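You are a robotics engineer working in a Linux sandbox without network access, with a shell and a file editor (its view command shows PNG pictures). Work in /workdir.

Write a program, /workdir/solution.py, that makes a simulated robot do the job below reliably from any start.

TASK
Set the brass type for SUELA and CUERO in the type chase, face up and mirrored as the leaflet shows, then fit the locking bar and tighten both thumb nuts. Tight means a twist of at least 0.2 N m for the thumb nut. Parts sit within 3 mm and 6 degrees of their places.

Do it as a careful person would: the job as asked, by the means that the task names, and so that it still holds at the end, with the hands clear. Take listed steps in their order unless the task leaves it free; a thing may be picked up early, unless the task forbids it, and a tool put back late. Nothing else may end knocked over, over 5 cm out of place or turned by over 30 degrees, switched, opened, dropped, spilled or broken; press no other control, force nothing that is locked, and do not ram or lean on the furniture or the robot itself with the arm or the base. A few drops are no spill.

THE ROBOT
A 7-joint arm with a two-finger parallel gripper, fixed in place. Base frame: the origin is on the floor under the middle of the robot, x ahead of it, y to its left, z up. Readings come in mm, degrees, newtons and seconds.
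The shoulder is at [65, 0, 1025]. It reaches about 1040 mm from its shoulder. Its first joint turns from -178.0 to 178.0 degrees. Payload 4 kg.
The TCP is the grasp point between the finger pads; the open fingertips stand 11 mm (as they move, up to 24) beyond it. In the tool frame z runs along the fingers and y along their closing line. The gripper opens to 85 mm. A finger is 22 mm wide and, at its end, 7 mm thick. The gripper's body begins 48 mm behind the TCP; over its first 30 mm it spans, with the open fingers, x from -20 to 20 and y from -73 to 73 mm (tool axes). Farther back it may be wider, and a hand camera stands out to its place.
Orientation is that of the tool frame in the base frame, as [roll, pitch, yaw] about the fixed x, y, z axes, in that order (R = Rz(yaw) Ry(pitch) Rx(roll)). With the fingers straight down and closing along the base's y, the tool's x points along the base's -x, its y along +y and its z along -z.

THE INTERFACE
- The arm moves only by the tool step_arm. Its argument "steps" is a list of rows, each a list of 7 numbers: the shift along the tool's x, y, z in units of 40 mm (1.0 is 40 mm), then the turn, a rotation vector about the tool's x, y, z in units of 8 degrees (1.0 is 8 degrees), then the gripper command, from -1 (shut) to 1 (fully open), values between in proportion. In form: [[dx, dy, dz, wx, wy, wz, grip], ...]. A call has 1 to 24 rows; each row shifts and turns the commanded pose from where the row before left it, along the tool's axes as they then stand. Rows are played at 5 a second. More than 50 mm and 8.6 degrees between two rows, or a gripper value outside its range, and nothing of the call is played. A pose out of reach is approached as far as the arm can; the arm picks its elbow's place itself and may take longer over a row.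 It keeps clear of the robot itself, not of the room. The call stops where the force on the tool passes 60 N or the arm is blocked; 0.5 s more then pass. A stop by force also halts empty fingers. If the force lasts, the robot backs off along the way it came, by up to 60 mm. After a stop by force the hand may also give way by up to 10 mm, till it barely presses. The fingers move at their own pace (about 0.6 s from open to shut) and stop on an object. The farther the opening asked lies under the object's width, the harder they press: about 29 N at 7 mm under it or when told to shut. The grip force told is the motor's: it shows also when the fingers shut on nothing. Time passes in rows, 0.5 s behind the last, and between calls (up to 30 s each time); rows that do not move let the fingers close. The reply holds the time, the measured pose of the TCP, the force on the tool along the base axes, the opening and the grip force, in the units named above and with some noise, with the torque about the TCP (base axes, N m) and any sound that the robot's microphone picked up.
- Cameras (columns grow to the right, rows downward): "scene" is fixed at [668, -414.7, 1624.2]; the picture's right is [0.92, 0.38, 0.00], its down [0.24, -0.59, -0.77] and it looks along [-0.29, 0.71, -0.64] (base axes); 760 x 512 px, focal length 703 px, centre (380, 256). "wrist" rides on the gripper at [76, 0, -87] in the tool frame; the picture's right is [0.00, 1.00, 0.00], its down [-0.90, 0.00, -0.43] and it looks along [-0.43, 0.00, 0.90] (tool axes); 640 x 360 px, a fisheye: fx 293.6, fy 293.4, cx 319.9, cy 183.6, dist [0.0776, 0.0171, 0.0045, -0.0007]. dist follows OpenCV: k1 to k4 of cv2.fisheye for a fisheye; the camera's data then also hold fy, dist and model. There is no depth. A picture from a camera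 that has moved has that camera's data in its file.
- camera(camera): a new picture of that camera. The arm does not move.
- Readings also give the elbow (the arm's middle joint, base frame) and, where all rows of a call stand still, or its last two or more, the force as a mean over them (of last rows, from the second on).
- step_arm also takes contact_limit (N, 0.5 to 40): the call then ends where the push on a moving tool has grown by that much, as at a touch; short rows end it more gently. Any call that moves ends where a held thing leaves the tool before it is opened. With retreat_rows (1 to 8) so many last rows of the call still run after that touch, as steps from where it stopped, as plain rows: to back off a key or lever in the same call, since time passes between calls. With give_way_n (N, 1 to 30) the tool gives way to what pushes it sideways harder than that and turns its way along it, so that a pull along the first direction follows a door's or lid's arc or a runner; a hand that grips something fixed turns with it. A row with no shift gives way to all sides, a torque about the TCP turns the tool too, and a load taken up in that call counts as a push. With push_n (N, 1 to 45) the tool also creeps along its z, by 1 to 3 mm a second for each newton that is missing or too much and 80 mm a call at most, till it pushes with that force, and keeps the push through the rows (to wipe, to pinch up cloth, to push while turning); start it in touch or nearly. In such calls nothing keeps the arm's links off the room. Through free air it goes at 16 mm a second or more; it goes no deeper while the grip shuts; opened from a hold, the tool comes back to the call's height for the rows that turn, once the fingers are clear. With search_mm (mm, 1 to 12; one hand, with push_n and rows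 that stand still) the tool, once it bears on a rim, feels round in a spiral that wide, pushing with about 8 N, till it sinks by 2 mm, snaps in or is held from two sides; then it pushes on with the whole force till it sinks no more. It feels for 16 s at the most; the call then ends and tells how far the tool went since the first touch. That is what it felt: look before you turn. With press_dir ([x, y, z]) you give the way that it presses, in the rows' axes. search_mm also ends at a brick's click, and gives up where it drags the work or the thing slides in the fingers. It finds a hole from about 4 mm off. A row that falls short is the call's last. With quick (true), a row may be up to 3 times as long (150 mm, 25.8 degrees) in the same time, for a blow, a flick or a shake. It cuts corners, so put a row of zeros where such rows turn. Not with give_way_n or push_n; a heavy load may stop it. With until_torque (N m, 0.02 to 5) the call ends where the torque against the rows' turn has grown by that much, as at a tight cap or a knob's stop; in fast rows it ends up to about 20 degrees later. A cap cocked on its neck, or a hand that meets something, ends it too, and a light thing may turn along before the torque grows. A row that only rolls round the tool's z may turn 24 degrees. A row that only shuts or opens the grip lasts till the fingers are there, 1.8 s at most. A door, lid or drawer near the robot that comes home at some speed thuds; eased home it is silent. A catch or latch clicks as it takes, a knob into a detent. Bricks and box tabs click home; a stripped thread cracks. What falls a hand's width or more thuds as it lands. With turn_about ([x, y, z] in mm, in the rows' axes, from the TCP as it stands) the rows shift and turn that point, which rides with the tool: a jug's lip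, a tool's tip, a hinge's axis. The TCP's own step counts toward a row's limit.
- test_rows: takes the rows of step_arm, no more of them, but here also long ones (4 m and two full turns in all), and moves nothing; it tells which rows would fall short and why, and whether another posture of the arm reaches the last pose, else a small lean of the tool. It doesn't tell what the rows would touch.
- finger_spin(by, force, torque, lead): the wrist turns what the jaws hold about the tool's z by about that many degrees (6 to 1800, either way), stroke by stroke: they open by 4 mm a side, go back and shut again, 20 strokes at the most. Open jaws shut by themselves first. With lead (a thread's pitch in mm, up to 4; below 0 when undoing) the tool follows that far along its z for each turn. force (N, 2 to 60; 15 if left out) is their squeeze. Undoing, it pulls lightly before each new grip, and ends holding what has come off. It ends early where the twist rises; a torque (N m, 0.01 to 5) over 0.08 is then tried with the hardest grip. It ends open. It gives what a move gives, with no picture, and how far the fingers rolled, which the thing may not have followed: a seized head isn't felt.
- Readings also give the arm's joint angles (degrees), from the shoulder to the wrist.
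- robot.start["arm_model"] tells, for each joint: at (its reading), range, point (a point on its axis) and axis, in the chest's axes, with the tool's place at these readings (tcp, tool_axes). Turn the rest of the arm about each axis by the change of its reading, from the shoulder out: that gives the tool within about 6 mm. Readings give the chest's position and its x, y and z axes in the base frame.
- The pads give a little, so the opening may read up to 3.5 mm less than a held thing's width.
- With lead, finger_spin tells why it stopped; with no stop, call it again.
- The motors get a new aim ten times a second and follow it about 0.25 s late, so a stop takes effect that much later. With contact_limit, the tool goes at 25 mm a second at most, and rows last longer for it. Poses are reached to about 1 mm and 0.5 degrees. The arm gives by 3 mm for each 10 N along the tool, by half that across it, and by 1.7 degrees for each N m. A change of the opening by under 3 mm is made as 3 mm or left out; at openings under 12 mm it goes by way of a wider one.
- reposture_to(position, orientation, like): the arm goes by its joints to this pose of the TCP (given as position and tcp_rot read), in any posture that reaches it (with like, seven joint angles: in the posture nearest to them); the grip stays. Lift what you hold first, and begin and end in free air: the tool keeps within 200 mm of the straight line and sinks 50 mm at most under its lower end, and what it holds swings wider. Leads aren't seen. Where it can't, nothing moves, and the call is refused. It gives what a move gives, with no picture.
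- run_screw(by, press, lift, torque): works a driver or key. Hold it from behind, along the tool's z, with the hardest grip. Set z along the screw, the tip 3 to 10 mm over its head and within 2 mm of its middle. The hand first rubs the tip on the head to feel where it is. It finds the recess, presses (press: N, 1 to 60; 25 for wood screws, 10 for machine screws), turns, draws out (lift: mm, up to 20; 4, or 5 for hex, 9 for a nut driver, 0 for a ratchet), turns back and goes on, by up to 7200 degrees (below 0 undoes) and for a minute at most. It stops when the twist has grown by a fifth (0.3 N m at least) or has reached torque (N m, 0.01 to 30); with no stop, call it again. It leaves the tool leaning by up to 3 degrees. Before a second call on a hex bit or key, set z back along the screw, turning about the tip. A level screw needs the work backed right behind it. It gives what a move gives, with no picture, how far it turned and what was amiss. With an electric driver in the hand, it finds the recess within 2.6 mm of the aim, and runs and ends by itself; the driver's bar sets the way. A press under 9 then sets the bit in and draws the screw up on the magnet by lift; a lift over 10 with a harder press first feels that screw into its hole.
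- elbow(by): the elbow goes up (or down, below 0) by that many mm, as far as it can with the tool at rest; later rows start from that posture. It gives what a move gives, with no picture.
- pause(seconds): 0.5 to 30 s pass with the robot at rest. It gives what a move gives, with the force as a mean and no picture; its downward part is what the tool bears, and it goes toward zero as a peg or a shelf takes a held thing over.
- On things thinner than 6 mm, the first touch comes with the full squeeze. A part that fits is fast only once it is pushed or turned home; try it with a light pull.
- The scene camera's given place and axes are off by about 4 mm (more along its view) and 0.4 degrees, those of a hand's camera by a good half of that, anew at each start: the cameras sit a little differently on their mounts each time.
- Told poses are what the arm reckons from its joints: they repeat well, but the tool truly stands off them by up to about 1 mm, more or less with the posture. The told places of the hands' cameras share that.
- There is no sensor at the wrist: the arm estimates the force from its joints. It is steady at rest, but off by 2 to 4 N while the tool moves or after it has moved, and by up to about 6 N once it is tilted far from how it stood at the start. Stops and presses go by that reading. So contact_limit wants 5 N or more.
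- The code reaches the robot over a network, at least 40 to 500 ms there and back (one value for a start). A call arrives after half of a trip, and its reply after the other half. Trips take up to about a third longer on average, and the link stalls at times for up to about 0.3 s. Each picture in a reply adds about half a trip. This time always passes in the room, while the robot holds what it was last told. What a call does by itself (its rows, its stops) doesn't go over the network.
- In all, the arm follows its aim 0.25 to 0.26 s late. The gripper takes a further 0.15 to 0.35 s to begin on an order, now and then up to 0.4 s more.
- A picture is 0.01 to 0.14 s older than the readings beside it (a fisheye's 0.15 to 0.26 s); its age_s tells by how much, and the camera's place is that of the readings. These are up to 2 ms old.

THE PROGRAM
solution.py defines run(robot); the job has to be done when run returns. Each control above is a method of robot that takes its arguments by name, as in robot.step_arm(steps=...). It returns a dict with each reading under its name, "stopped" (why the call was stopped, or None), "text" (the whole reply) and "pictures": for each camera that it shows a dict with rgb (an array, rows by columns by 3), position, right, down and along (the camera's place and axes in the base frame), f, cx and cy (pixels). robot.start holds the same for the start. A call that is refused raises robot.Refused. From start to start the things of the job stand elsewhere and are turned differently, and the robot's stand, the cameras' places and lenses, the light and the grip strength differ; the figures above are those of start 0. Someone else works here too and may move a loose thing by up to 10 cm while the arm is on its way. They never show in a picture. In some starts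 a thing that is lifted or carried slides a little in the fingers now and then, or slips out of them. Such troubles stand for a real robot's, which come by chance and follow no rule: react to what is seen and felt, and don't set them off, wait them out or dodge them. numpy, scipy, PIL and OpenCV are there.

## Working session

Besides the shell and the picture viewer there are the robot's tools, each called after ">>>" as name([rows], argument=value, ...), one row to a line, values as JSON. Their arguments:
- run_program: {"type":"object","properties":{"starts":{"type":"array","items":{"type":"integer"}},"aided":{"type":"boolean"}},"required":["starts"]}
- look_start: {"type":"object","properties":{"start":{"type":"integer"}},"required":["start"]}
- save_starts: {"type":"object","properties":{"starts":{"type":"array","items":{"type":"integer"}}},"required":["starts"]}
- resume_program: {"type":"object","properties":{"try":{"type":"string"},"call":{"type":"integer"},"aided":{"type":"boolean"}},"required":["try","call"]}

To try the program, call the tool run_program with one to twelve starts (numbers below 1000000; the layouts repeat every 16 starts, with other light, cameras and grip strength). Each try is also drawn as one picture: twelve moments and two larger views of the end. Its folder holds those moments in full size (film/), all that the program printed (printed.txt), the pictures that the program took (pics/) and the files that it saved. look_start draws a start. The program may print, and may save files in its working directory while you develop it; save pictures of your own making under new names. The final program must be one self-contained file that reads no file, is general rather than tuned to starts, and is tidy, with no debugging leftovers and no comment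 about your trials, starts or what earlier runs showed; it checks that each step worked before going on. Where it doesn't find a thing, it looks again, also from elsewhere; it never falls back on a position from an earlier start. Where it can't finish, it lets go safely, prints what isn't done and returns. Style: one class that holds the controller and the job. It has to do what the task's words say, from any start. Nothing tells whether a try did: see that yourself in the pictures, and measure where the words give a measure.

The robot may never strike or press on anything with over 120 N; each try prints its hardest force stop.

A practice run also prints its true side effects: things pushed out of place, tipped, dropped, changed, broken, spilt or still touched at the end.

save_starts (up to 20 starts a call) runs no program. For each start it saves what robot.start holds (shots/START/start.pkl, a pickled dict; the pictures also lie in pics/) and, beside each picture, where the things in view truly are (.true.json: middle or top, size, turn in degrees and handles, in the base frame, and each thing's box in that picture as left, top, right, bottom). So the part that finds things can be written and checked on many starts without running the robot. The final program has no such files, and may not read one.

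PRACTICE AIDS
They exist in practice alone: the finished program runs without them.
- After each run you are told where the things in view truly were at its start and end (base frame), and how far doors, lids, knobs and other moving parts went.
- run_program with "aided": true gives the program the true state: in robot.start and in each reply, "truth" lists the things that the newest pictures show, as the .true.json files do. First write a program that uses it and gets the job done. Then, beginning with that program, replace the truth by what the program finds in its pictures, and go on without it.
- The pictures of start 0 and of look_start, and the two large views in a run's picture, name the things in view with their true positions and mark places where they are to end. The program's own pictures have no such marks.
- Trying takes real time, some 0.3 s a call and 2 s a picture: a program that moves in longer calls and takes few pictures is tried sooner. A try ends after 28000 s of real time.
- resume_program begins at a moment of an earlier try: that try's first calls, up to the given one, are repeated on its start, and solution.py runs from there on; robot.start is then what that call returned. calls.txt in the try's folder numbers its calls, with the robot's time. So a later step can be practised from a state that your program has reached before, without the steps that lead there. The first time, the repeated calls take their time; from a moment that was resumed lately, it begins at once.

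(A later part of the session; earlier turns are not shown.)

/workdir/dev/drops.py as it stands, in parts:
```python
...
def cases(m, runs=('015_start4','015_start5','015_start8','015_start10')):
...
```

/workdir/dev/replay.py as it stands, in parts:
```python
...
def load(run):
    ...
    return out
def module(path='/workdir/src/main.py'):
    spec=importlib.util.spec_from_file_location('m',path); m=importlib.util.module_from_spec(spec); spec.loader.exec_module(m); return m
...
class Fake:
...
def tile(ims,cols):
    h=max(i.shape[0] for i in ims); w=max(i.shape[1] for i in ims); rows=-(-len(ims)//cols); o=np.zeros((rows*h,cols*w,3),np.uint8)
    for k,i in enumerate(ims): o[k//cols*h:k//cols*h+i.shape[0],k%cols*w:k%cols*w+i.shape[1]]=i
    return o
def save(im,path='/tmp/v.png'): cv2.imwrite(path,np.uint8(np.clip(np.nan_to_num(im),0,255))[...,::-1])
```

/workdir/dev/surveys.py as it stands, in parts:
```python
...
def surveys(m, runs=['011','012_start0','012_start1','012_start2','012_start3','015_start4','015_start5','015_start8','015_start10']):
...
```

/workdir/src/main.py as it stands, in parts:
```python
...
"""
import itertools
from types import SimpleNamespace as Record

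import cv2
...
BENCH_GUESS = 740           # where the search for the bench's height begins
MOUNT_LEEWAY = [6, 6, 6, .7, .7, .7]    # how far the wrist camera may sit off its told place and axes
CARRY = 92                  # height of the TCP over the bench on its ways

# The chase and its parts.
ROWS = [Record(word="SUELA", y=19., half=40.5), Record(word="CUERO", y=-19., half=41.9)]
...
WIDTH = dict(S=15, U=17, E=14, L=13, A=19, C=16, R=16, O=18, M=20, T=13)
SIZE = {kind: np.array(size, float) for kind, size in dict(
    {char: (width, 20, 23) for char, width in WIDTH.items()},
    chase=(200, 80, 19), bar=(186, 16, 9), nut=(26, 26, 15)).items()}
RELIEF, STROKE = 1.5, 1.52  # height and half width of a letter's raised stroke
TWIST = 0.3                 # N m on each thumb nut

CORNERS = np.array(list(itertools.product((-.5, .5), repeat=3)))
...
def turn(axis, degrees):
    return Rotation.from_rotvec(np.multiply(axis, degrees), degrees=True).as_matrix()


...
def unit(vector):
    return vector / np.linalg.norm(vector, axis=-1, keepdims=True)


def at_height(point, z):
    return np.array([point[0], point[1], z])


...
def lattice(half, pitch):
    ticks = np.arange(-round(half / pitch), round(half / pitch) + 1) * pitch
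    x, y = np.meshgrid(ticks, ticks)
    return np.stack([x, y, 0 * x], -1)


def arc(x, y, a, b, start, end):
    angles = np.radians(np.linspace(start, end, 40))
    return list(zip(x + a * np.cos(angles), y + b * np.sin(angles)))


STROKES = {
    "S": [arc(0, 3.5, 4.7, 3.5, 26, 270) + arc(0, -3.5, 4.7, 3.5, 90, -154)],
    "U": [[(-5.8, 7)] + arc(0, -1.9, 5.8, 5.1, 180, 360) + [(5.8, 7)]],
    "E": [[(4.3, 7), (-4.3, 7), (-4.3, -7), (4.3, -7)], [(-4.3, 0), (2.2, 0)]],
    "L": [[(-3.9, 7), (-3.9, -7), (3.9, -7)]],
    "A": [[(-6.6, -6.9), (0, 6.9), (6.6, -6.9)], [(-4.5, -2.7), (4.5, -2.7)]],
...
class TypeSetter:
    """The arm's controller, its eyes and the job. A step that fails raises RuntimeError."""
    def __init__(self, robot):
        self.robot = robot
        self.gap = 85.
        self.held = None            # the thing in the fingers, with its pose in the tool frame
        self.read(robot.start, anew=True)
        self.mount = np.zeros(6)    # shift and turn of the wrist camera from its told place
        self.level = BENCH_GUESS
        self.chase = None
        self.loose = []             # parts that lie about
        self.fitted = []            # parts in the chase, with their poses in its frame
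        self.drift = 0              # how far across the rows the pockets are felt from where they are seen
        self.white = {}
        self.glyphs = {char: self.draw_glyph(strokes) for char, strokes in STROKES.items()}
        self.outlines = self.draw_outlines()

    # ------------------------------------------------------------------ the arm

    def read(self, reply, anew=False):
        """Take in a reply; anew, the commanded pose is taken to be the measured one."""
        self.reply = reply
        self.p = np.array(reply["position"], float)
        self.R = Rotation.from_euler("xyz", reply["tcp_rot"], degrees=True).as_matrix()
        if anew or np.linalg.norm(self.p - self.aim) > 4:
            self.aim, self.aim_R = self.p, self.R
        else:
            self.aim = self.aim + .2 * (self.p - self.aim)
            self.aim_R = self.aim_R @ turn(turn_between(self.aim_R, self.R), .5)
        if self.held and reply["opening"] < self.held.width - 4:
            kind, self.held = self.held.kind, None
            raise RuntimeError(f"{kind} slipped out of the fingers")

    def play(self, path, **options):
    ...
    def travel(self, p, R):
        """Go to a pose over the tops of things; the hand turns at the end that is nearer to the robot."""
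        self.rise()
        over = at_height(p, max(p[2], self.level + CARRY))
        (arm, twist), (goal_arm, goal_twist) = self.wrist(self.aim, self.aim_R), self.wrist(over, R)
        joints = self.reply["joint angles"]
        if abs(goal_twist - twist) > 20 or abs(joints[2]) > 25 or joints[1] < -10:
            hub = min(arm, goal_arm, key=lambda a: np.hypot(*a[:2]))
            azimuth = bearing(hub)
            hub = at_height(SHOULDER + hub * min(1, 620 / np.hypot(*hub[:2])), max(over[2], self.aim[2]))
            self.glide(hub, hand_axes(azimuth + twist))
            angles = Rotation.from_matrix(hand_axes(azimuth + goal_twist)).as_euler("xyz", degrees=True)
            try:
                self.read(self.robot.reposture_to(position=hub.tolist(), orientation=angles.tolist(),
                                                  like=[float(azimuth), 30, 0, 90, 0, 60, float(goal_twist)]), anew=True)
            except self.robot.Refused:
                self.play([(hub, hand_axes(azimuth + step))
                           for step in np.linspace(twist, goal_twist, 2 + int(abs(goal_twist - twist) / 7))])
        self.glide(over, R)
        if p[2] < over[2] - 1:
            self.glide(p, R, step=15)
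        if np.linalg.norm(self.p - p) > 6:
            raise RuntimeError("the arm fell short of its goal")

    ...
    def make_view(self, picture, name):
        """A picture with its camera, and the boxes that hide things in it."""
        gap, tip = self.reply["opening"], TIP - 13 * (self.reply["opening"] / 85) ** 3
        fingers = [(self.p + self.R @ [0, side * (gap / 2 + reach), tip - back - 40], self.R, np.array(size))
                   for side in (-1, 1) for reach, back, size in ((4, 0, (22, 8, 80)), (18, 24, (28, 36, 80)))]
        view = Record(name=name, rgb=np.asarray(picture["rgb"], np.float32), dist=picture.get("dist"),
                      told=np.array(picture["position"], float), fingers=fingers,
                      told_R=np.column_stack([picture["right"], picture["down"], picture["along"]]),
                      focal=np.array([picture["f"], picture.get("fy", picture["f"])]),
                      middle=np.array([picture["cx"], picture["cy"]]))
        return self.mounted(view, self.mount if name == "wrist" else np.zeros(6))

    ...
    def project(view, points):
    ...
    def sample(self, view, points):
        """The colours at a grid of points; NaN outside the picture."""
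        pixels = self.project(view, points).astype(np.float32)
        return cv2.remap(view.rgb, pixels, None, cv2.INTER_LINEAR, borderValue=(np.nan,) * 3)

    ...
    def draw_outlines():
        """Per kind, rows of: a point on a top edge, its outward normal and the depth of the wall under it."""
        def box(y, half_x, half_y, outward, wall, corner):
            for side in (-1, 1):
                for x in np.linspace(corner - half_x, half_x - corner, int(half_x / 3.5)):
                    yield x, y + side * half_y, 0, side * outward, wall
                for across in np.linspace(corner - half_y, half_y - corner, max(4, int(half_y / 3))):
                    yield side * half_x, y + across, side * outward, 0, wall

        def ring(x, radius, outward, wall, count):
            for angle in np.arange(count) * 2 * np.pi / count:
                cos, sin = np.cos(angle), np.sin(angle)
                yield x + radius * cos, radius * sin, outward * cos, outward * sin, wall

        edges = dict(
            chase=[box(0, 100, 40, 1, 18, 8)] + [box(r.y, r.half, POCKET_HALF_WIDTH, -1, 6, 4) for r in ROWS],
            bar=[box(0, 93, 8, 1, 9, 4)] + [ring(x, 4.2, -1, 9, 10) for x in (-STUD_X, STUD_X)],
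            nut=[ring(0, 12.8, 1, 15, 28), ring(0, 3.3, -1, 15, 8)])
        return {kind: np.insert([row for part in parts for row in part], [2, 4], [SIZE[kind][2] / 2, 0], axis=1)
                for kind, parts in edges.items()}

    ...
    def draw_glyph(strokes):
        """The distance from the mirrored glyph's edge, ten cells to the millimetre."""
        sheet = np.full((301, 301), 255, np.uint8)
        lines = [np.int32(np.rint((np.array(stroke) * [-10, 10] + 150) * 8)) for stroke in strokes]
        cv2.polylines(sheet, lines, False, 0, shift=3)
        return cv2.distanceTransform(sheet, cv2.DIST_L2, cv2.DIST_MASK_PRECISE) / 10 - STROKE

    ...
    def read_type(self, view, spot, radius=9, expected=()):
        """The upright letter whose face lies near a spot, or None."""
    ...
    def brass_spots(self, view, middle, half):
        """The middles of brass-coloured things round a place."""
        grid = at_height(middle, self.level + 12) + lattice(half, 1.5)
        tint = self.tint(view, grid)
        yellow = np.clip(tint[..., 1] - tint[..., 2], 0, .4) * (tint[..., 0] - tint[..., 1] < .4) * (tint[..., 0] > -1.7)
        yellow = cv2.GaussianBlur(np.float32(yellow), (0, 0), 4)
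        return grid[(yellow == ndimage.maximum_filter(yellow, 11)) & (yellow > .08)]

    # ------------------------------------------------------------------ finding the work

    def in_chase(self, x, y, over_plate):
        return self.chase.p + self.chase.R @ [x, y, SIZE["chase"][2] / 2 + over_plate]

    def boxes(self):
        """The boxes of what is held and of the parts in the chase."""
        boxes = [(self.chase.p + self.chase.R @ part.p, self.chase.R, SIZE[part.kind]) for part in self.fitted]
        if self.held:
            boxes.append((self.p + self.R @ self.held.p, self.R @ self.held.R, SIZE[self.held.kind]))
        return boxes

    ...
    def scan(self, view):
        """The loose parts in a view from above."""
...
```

```bash
cd /workdir && python - <<'E'
s=open('src/main.py').read()
def rep(a,b,n=1):
    global s
    assert s.count(a)>=1,a
    s=s.replace(a,b,n)
def between(a,b,new):
    global s
    i=s.index(a); j=s.index(b,i); s=s[:i]+new+s[j:]
rep("import itertools\n","import itertools\nfrom collections import Counter\n")
rep("CARRY = 92                  # height of the TCP over the bench on its ways\n",
"CARRY = 92                  # height of the TCP over the bench on its ways\nPITCHES = (0, 20, 28, 36, 44, 50, 55, -35)  # at which the hand still clears the bench\n")
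rep("TWIST = 0.3                 # N m on each thumb nut\n","""COLLAR = 6                  # how far a thumb nut's collar stands out under its disc
PARTS = Counter([*"SUELA", *"CUERO", "bar", "nut", "nut"])
TWIST = 0.3                 # N m on each thumb nut
""")
rep('''def arc(x, y''','''def ring(radius, count):
    angles = np.arange(count) * 2 * np.pi / count
    return radius * np.column_stack([np.cos(angles), np.sin(angles), 0 * angles])


def arc(x, y''')
between("        self.mount = np.zeros(6)","    # ------------------------------------------------------------------ the arm",
'''        self.eye = (robot.start["pictures"]["wrist"]["position"] - self.p) @ self.R
        self.mount = np.zeros(6)    # shift and turn of the wrist camera from its told place
        self.level = BENCH_GUESS
        self.chase = None
        self.loose = []             # parts that stand about on the bench
        self.fitted = []            # parts in the chase, with their poses in its frame
        self.mirages = []           # parts seen from afar that a close look did not bear out
        self.dropped = set()        # kinds of which one has left the fingers unasked
        self.white = {}
        self.glyphs = {char: self.draw_glyph(strokes) for char, strokes in STROKES.items()}
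        self.outlines = self.draw_outlines()
        self.solids = {kind: self.draw_solid(kind) for kind in SIZE}

''')
rep('''            kind, self.held = self.held.kind, None
''','''            kind, self.held = self.held.kind, None
            self.dropped.add(kind)
''')
rep('''        joints = self.reply["joint angles"]
        if abs(goal_twist - twist) > 20 or abs(joints[2]) > 25 or joints[1] < -10:
''','''        joints = self.reply["joint angles"]
        awkward = abs(joints[2]) > 25 or joints[1] < -10
        if abs(goal_twist - twist) > 20 or awkward and np.linalg.norm(goal_arm - arm) > 70:
''')
rep('''                      told=np.array(picture["position"], float), fingers=fingers,
''','''                      told=self.p + self.R @ self.eye if name == "wrist" else np.array(picture["position"], float),
''')
rep('''picture["cx"], picture["cy"]]))
''','''picture["cx"], picture["cy"]]), fingers=fingers)
''')
rep('''        def ring(x, radius, outward, wall, count):
            for angle in np.arange(count) * 2 * np.pi / count:
                cos, sin = np.cos(angle), np.sin(angle)
''','''        def circle(x, radius, outward, wall, count):
            for cos, sin, _ in ring(1, count):
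''')
rep("[ring(x, 4.2","[circle(x, 4.2"); rep("nut=[ring(0, 12.8, 1, 15, 28), ring(0, 3.3","nut=[circle(0, 12.8, 1, 15, 28), circle(0, 3.3")
rep('''    # ------------------------------------------------------------------ finding the work
''','''    # ------------------------------------------------------------------ parts in any pose: by their silhouettes

    @staticmethod
    def draw_solid(kind):
        """Pieces of a part's edges, as rows of: middle, stretch, and the normals of the faces left and right."""
        size = SIZE[kind]
        prisms = [(CORNERS[[0, 4, 6, 2]] * size * [1, 1, 0], -size[2] / 2, size[2] / 2)]
        if kind == "nut":
            prisms = [(ring(13, 14), COLLAR - size[2] / 2, size[2] / 2), (ring(6.2, 6), -size[2] / 2, COLLAR - size[2] / 2)]
        pieces = []
        for corners, low, high in prisms:
            sides = np.roll(corners, -1, 0) - corners
            normals = unit(np.cross(sides, Z))
            for corner, side, normal, before in zip(corners, sides, normals, np.roll(normals, 1, 0)):
                for z, edge, left, right in ((high, side, Z, normal), (low, side, normal, -Z),
                                             (low, (high - low) * Z, before, normal)):
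                    count = max(1, round(np.linalg.norm(edge) / (8 if kind == "bar" else 4.5)))
                    pieces += [(corner + z * Z + edge * (k + .5) / count, edge / count, left, right) for k in range(count)]
        return np.array(pieces)

    def slopes(self, view, kind, boxes=()):
        """Per pixel, the slope toward a kind's colour and the run of any edge; blank where known things are."""
        mask = np.ones(view.rgb.shape[:2], np.uint8)
        if kind not in WIDTH:
            cells = at_height(self.map_middle, self.level) + lattice(520, 2.5)
            near_chase = (abs((cells - self.in_chase(0, -35, 0)) @ self.chase.R) < [125, 105, 30]).all(-1)
            floor = ndimage.binary_erosion(self.bench | near_chase, iterations=2)
            borders = cv2.findContours(np.uint8(floor), cv2.RETR_LIST, cv2.CHAIN_APPROX_NONE)[0]
            mask = cv2.fillPoly(0 * mask, [np.int32(self.project(view, cells[line[:, 0, 1], line[:, 0, 0]]))
                                           for line in borders], 1)
            outline = self.outlines["chase"]
            points = np.vstack([outline[:, :3], outline[:, :3] - outline[:, 6:] * Z])
            along = 4 * np.tile(np.cross(outline[:, 3:6], Z), (2, 1))
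            dashes = self.chase.p + np.stack([points - along, points + along], 1) @ self.chase.R.T
            cv2.polylines(mask, np.int32(np.rint(self.project(view, dashes))), False, 0, 3)
        for p, R, size in view.fingers + list(boxes):
            cv2.fillConvexPoly(mask, cv2.convexHull(np.int32(self.project(view, p + (CORNERS * (size + 2)) @ R.T))), 0)
        logs = np.log(cv2.GaussianBlur(view.rgb, (0, 0), .7) + 12)
        colour = logs @ np.float32({"nut": [-1 / 3] * 3, "bar": [0] * 3}.get(kind, [-.5, 1.5, -1]))
        layers = []
        for layer, scale, power in ((colour, .08, 1), (logs.mean(2), .04, 2)):
            down, right = np.gradient(layer)
            strength, angle = np.tanh(np.hypot(right, down) / scale) * mask, power * np.arctan2(down, right)
            layers += [strength * np.cos(angle), strength * np.sin(angle)]
        return np.float32(np.dstack(layers))

    def rate(self, views, slopes, kind, p, R):
        """For many poses of a part, how many millimetres of its edges the pictures bear out."""
        solid, total = self.solids[kind], 0
        points, stretch, left, right = (solid[:, k] @ R.transpose(0, 2, 1) for k in range(4))
        points, sharp = points + p[:, None], (solid[:, 2] * solid[:, 3]).sum(1) < .3
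        for view, slope in zip(views, slopes):
            start, end = self.project(view, points - stretch / 2), self.project(view, points + stretch / 2)
            dx, dy = np.moveaxis(end - start, -1, 0)
            sx, sy, cos, sin = np.moveaxis(cv2.remap(slope, np.float32(start + end) / 2, None, cv2.INTER_LINEAR), -1, 0)
            one, other = (((view.p - points) * normal).sum(-1) > 0 for normal in (left, right))
            inward = (sx * dy - sy * dx) * (1. * one - other)
            lines = (cos * (dy ** 2 - dx ** 2) - 2 * sin * dx * dy) / (np.hypot(dx, dy) + 1e-6)
            lines *= np.where(sharp, one | other, one ^ other) * (1 if kind == "bar" else .3)
            total = total + (inward + lines).sum(1) * np.linalg.norm(view.p - p, axis=1) / view.focal[0]
        return total / len(views)

    def scatter(self, kind, places):
        """Poses in which a part may have come to rest at some places."""
        count = len(places)
        angles = self.random.uniform(-180, 180, (count, 3)) * [1, .08 if kind == "bar" else .5, 1]
        heights = self.level + self.random.uniform(4, 44, (count, 1)) * Z
        return places * [1, 1, 0] + heights * Z, Rotation.from_euler("xyz", angles, degrees=True).as_matrix()

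    def search_pose(self, views, slopes, kind, spot):
        """The pose of a part near a spot that fits several views best, sought from coarse to fine."""
        p, R = self.scatter(kind, spot + self.random.normal(0, 16 if kind == "bar" else 6, (3000, 3)))
        levers = np.maximum(np.roll(SIZE[kind], 1), np.roll(SIZE[kind], 2)) / 3
        for blur, keep in ((6, 250), (4, 120), (2.5, 50), (1.5, 16), (.8, 4)):
            blurred = [cv2.GaussianBlur(slope, (0, 0), blur) for slope in slopes]
            score = self.rate(views, blurred, kind, p, R)
            for _ in range(14):
                best = np.argsort(-score)[:keep]
                p, R, score = p[best], R[best], score[best]
                copies = max(1, 200 // keep)
                steps = self.random.normal(0, blur, (keep * copies, 6)) * self.random.uniform(.1, .5, (keep * copies, 1))
                steps *= self.random.random(steps.shape) < .6
                trial_p = np.repeat(p, copies, 0) + steps[:, :3]
                trial_R = np.repeat(R, copies, 0) @ Rotation.from_rotvec(steps[:, 3:] / levers).as_matrix()
                trial = self.rate(views, blurred, kind, trial_p, trial_R)
                best = trial.reshape(keep, copies).argmax(1) + np.arange(keep) * copies
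                better = trial[best] > score
                p[better], R[better], score[better] = (each[best[better]] for each in (trial_p, trial_R, trial))
        best = score.argmax()
        return Record(kind=kind, p=p[best], R=R[best], score=score[best])

    # ------------------------------------------------------------------ finding the work
''')
rep("        self.white = {}\n","        self.white = {}\n        self.random = np.random.default_rng(0)\n")
open('src/main.py','w').write(s)
E
cat > /tmp/b.py <<'E'
import sys,re; sys.path.insert(0,'/workdir/dev')
from surveys import *
m=module(); Z=m.Z
def brass(T,v,f): return T.rate([v],[T.slopes(v,'C')],f.kind,f.p[None],f.R[None])[0]
if sys.argv[1]=='s':
  good=[]
  for name,T,vs,tr in surveys(m):
    o=[]
    for v in vs:
        for f in T.scan(v):
            t=min([t for t in tr if t['kind']],key=lambda t:np.linalg.norm(t['centre']-f.p)); e=np.linalg.norm(t['centre']-f.p)
            b=brass(T,v,f) if f.kind in m.WIDTH else 0
            if e<10 and t['kind']==f.kind and not t['tilt']: good.append((f.kind in m.WIDTH,f.score,b,e))
            else: o.append(f"{f.kind}{f.score:.2f}/b{b:.0f}"+(f"({t['kind']}@{e:.0f})" if e<20 else ''))
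    print(name,*o,flush=True)
  g=np.array(good); g=g[g[:,0]==1]; print(len(g),np.percentile(g[:,1:],[0,2,5,10,50,95],axis=0))
else:
  for T,d in cases(m):
    if d.kind in m.WIDTH and (d.truth['tilt'] or d.c[2]>755):
        o=[]
        for v in [d.high]+d.views[:3]:
            f=T.read_type(v,d.c+(v.p-d.c)*(T.level+23-d.c[2])/(v.p-d.c)[2]); o.append(f"{f.kind}{f.score:.2f}/b{brass(T,v,f):.0f}" if f else '-')
        print(d.name,d.truth['tilt'],*o,flush=True)
E
(python /tmp/b.py d > /tmp/l.txt 2>&1 &); timeout 570 python /tmp/b.py s; cat /tmp/l.txt
```

```text
011.0 L0.79/b-1 L0.85/b4 A0.84/b13
011.1 E0.77/b2 L0.80/b2 L0.80/b-2
012_start0.0 A0.82/b28 A0.87/b14 L0.83/b1 L0.88/b-0 L0.78/b5 L0.83/b-0 L0.82/b1
012_start1.0 L0.83/b0 T0.85/b1 L0.87/b-0 E0.89/b0 L0.93/b9 L0.76/b-3 nut0.53/b0(M@12)
012_start2.0 M0.88/b17 L0.89/b-11 L0.89/b-4 A0.79/b1 E0.89/b-2 L0.76/b1
012_start2.1 L0.87/b-4 A0.80/b68(L@6) T0.75/b1 M0.78/b2 A0.82/b3 L0.79/b-0 L0.81/b2
012_start3.0 L0.91/b1 E0.79/b1 L0.81/b0 L0.82/b4 A0.88/b3 M0.91/b2
012_start3.1 M0.87/b18 L0.86/b2 T0.77/b2 L0.90/b8 E0.78/b1 E0.79/b1 U0.80/b71(C@3)
015_start4.0 T0.78/b2 L0.89/b0 T0.80/b1 T0.84/b-1 L0.77/b4 L0.76/b1 A0.85/b-3 U0.86/b2 L0.76/b2 T0.77/b-6
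015_start5.0 A0.78/b1 A0.76/b-2 E0.89/b2 T0.77/b0 T0.79/b1
015_start5.1 T0.80/b2 L0.82/b0 T0.81/b2 L0.85/b1
015_start8.0 L0.75/b8 E0.80/b78(S@3) L0.91/b93(U@2) C0.87/b66(O@2)
015_start10.0 E0.76/b0 L0.87/b-10 L0.87/b3 A0.76/b-2 C0.79/b83(U@1)
015_start10.1 L0.76/b8 L0.83/b6 nut0.53/b0(A@7) M0.76/b7
250 [[ 0.88 47.31  0.51]
 [ 0.9  53.39  0.6 ]
 [ 0.92 56.48  0.65]
 [ 0.93 60.07  0.74]
 [ 0.95 80.05  1.27]
 [ 0.97 98.34  2.58]]
Traceback (most recent call last):
  File "/tmp/b.py", line 18, in <module>
    for T,d in cases(m):
               ~~~~~^^^
  File "/workdir/dev/drops.py", line 15, in cases
    T=m.TypeSetter(Fake(calls)); T.mount=meta['mount']; T.level=meta['level']; T.chase=d['chase']; T.fitted=meta['fitted']; T.white=dict(meta['white'])
  File "/workdir/src/main.py", line 113, in __init__
    self.eye = (robot.start["pictures"]["wrist"]["position"] - self.p) @ self.R
                ~~~~~~~~~~~^^^^^^^^^^^^
KeyError: 'pictures'
```

```bash
cd /workdir && python - <<'E'
s=open('dev/drops.py').read()
s=s.replace("T=m.TypeSetter(Fake(calls)); T.mount=meta['mount']; T.level=meta['level']; T.chase=d['chase']; T.fitted=meta['fitted']; T.white=dict(meta['white'])",
"c0,state,_=pickle.load(open(f'/tmp/sv_{run}.pkl','rb')); calls[0]=c0[0]; T=m.TypeSetter(Fake(calls)); T.__dict__.update(state); T.fitted=meta['fitted']")
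open('dev/drops.py','w').write(s)
E
(python /tmp/b.py d > /tmp/l.txt 2>&1 &)
cat > /tmp/a.py <<'E'
import sys,re; sys.path.insert(0,'/workdir/dev')
from surveys import *
m=module(); Z=m.Z; ims=[]
for T,d in cases(m):
    if d.kind not in m.WIDTH: continue
    sl=[T.slopes(v,d.kind,T.boxes()) for v in d.views]; f=T.search_pose(d.views,sl,d.kind,d.spot)
    o=[]; row=[]
    for Q in [m.turn(m.X,a) for a in (0,90,180,270)]+[m.turn(m.Y,a) for a in (90,270)]:
        size=abs(Q.T)@m.SIZE[f.kind]; R=f.R@Q; best=0; im=np.zeros((41,41,3))
        pts=f.p+(m.lattice(.36,.018)*size+Z*(size[2]/2-.7))@R.T
        v=max(d.views,key=lambda v:m.unit(v.p-f.p)@R[:,2]); c=m.unit(v.p-f.p)@R[:,2]
        if c>.15:
            im=T.sample(v,pts); L=np.log(cv2.GaussianBlur(im[...,0],(0,0),1)+10); best=(L-cv2.GaussianBlur(L,(0,0),8)).std()
        o.append(f"{best:.2f}/{c:.1f}" if c>.15 else '   -    '); row.append(np.uint8(im))
    print(f"{d.name:6} {d.truth['tilt']:3} {f.score:3.0f} {np.linalg.norm(f.p-d.c):.1f}",*o,flush=True); ims.append(tile(row+[np.zeros((45,10,3),np.uint8)],7))
save(tile(ims,4))
E
python /tmp/a.py; sleep 30; cat /tmp/l.txt
```

```text
4.0E    90  91 0.4 0.22/0.4 0.05/0.5 0.01/0.5 0.06/0.3 0.07/0.9    -    
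4.1L    90  95 0.4 0.24/0.6 0.05/0.5 0.01/0.5 0.05/0.6 0.01/0.9    -    
4.2A     0  70 1.2 0.33/0.8 0.04/0.5    -     0.02/0.6 0.02/0.5 0.02/0.6
4.3U     0  77 0.6    -     0.08/0.5 0.31/0.8 0.02/0.5 0.02/0.6 0.01/0.6
4.4E    90  90 0.9 0.01/0.4 0.07/0.5 0.31/0.3 0.06/0.4    -     0.05/0.9
4.5R    90  87 0.7    -     0.33/0.4 0.01/0.8 0.02/0.4 0.01/0.5 0.01/0.4
4.6O     0  39 1.9 0.36/0.8 0.01/0.6    -     0.02/0.5 0.02/0.5 0.01/0.5
4.8M    53  52 1.9 0.06/0.4 0.01/0.9 0.29/0.4    -     0.36/0.8    -    
5.0E    90  90 1.0 0.02/0.5 0.02/0.4 0.28/0.4 0.05/0.4 0.01/0.9    -    
5.1L     0  73 0.4    -     0.02/0.5 0.23/0.8 0.02/0.5 0.02/0.6 0.02/0.5
5.2U    90  97 1.0 0.02/0.5 0.02/0.5 0.32/0.6 0.01/0.5    -     0.01/0.9
5.3E   180  91 0.5    -     0.03/0.5 0.01/0.8 0.01/0.4 0.01/0.5 0.01/0.5
5.4R    90  97 0.7 0.29/0.5 0.03/0.5 0.02/0.5 0.02/0.5 0.00/0.8    -    
5.5O   180 101 0.5    -     0.01/0.6 0.01/0.8 0.01/0.5 0.01/0.5 0.01/0.5
5.7M    90 105 0.6 0.35/0.5 0.02/0.6 0.01/0.6 0.02/0.6    -     0.01/0.9
8.0E    90  83 0.9 0.00/0.9 0.06/0.4    -     0.18/0.4 0.03/0.4 0.02/0.4
8.1L    90  80 0.2 0.02/0.5 0.00/0.9 0.12/0.2    -     0.09/0.4 0.02/0.5
8.2A     0  71 1.3 0.31/0.8 0.02/0.5    -     0.02/0.4 0.01/0.4 0.03/0.4
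8.3E     0  62 0.5    -     0.02/0.6 0.36/0.8 0.07/0.6 0.08/0.6 0.19/0.5
8.4R    90  85 1.0 0.01/0.9 0.02/0.4    -     0.24/0.5 0.02/0.4 0.02/0.4
8.5O    90  89 1.2 0.01/0.8 0.05/0.5    -     0.25/0.5 0.03/0.4 0.09/0.4
8.7M    52  89 1.3    -     0.03/0.4 0.35/0.6 0.01/0.5    -     0.02/1.0
10.0E    0  74 1.2 0.28/0.8 0.01/0.5    -     0.02/0.5 0.02/0.4 0.02/0.4
10.1A    0  70 1.0 0.35/0.9 0.02/0.5    -     0.02/0.4 0.01/0.5 0.02/0.5
10.2U   90  91 1.2 0.01/0.5 0.02/0.5 0.28/0.5 0.04/0.5    -     0.01/0.8
10.3E   56  69 1.2    -     0.01/1.0 0.39/0.9    -     0.08/0.5 0.04/0.5
10.4R   90  91 1.5 0.04/0.6 0.03/0.6 0.22/0.5 0.03/0.6    -     0.01/0.9
10.5O    0  68 1.0 0.37/0.9 0.03/0.2    -     0.02/0.5 0.04/0.5 0.02/0.4
10.7M   90  87 1.0 0.33/0.4 0.02/0.8 0.05/0.4    -     0.01/0.9    -    
4.0E 90 - E0.76/b45 - -
4.1L 90 - - - -
4.2A 0 A0.89/b82 A0.85/b43 A0.84/b84 A0.84/b57
4.4E 90 A0.76/b79 - A0.75/b64 A0.76/b71
4.5R 90 R0.91/b83 - R0.90/b94 E0.86/b95
4.6O 0 - - - -
4.8M 53 - - - -
5.0E 90 - A0.83/b53 - -
5.2U 90 - - A0.76/b77 A0.86/b84
5.3E 180 E0.85/b86 E0.93/b101 E0.90/b104 L0.90/b105
5.4R 90 A0.79/b87 - - -
5.5O 180 O0.86/b106 A0.90/b95 O0.81/b113 A0.78/b94
5.7M 90 A0.78/b106 - - -
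8.0E 90 E0.91/b81 E0.82/b90 E0.89/b79 E0.95/b90
8.1L 90 E0.96/b36 E0.90/b82 T0.89/b74 E0.88/b79
8.3E 0 - - - -
8.4R 90 A0.84/b58 R0.93/b86 S0.86/b96 R0.86/b84
8.5O 90 A0.81/b94 - R0.80/b56 A0.84/b88
8.7M 52 - - - -
10.2U 90 A0.89/b64 - A0.90/b76 A0.82/b64
10.3E 56 - - - -
```

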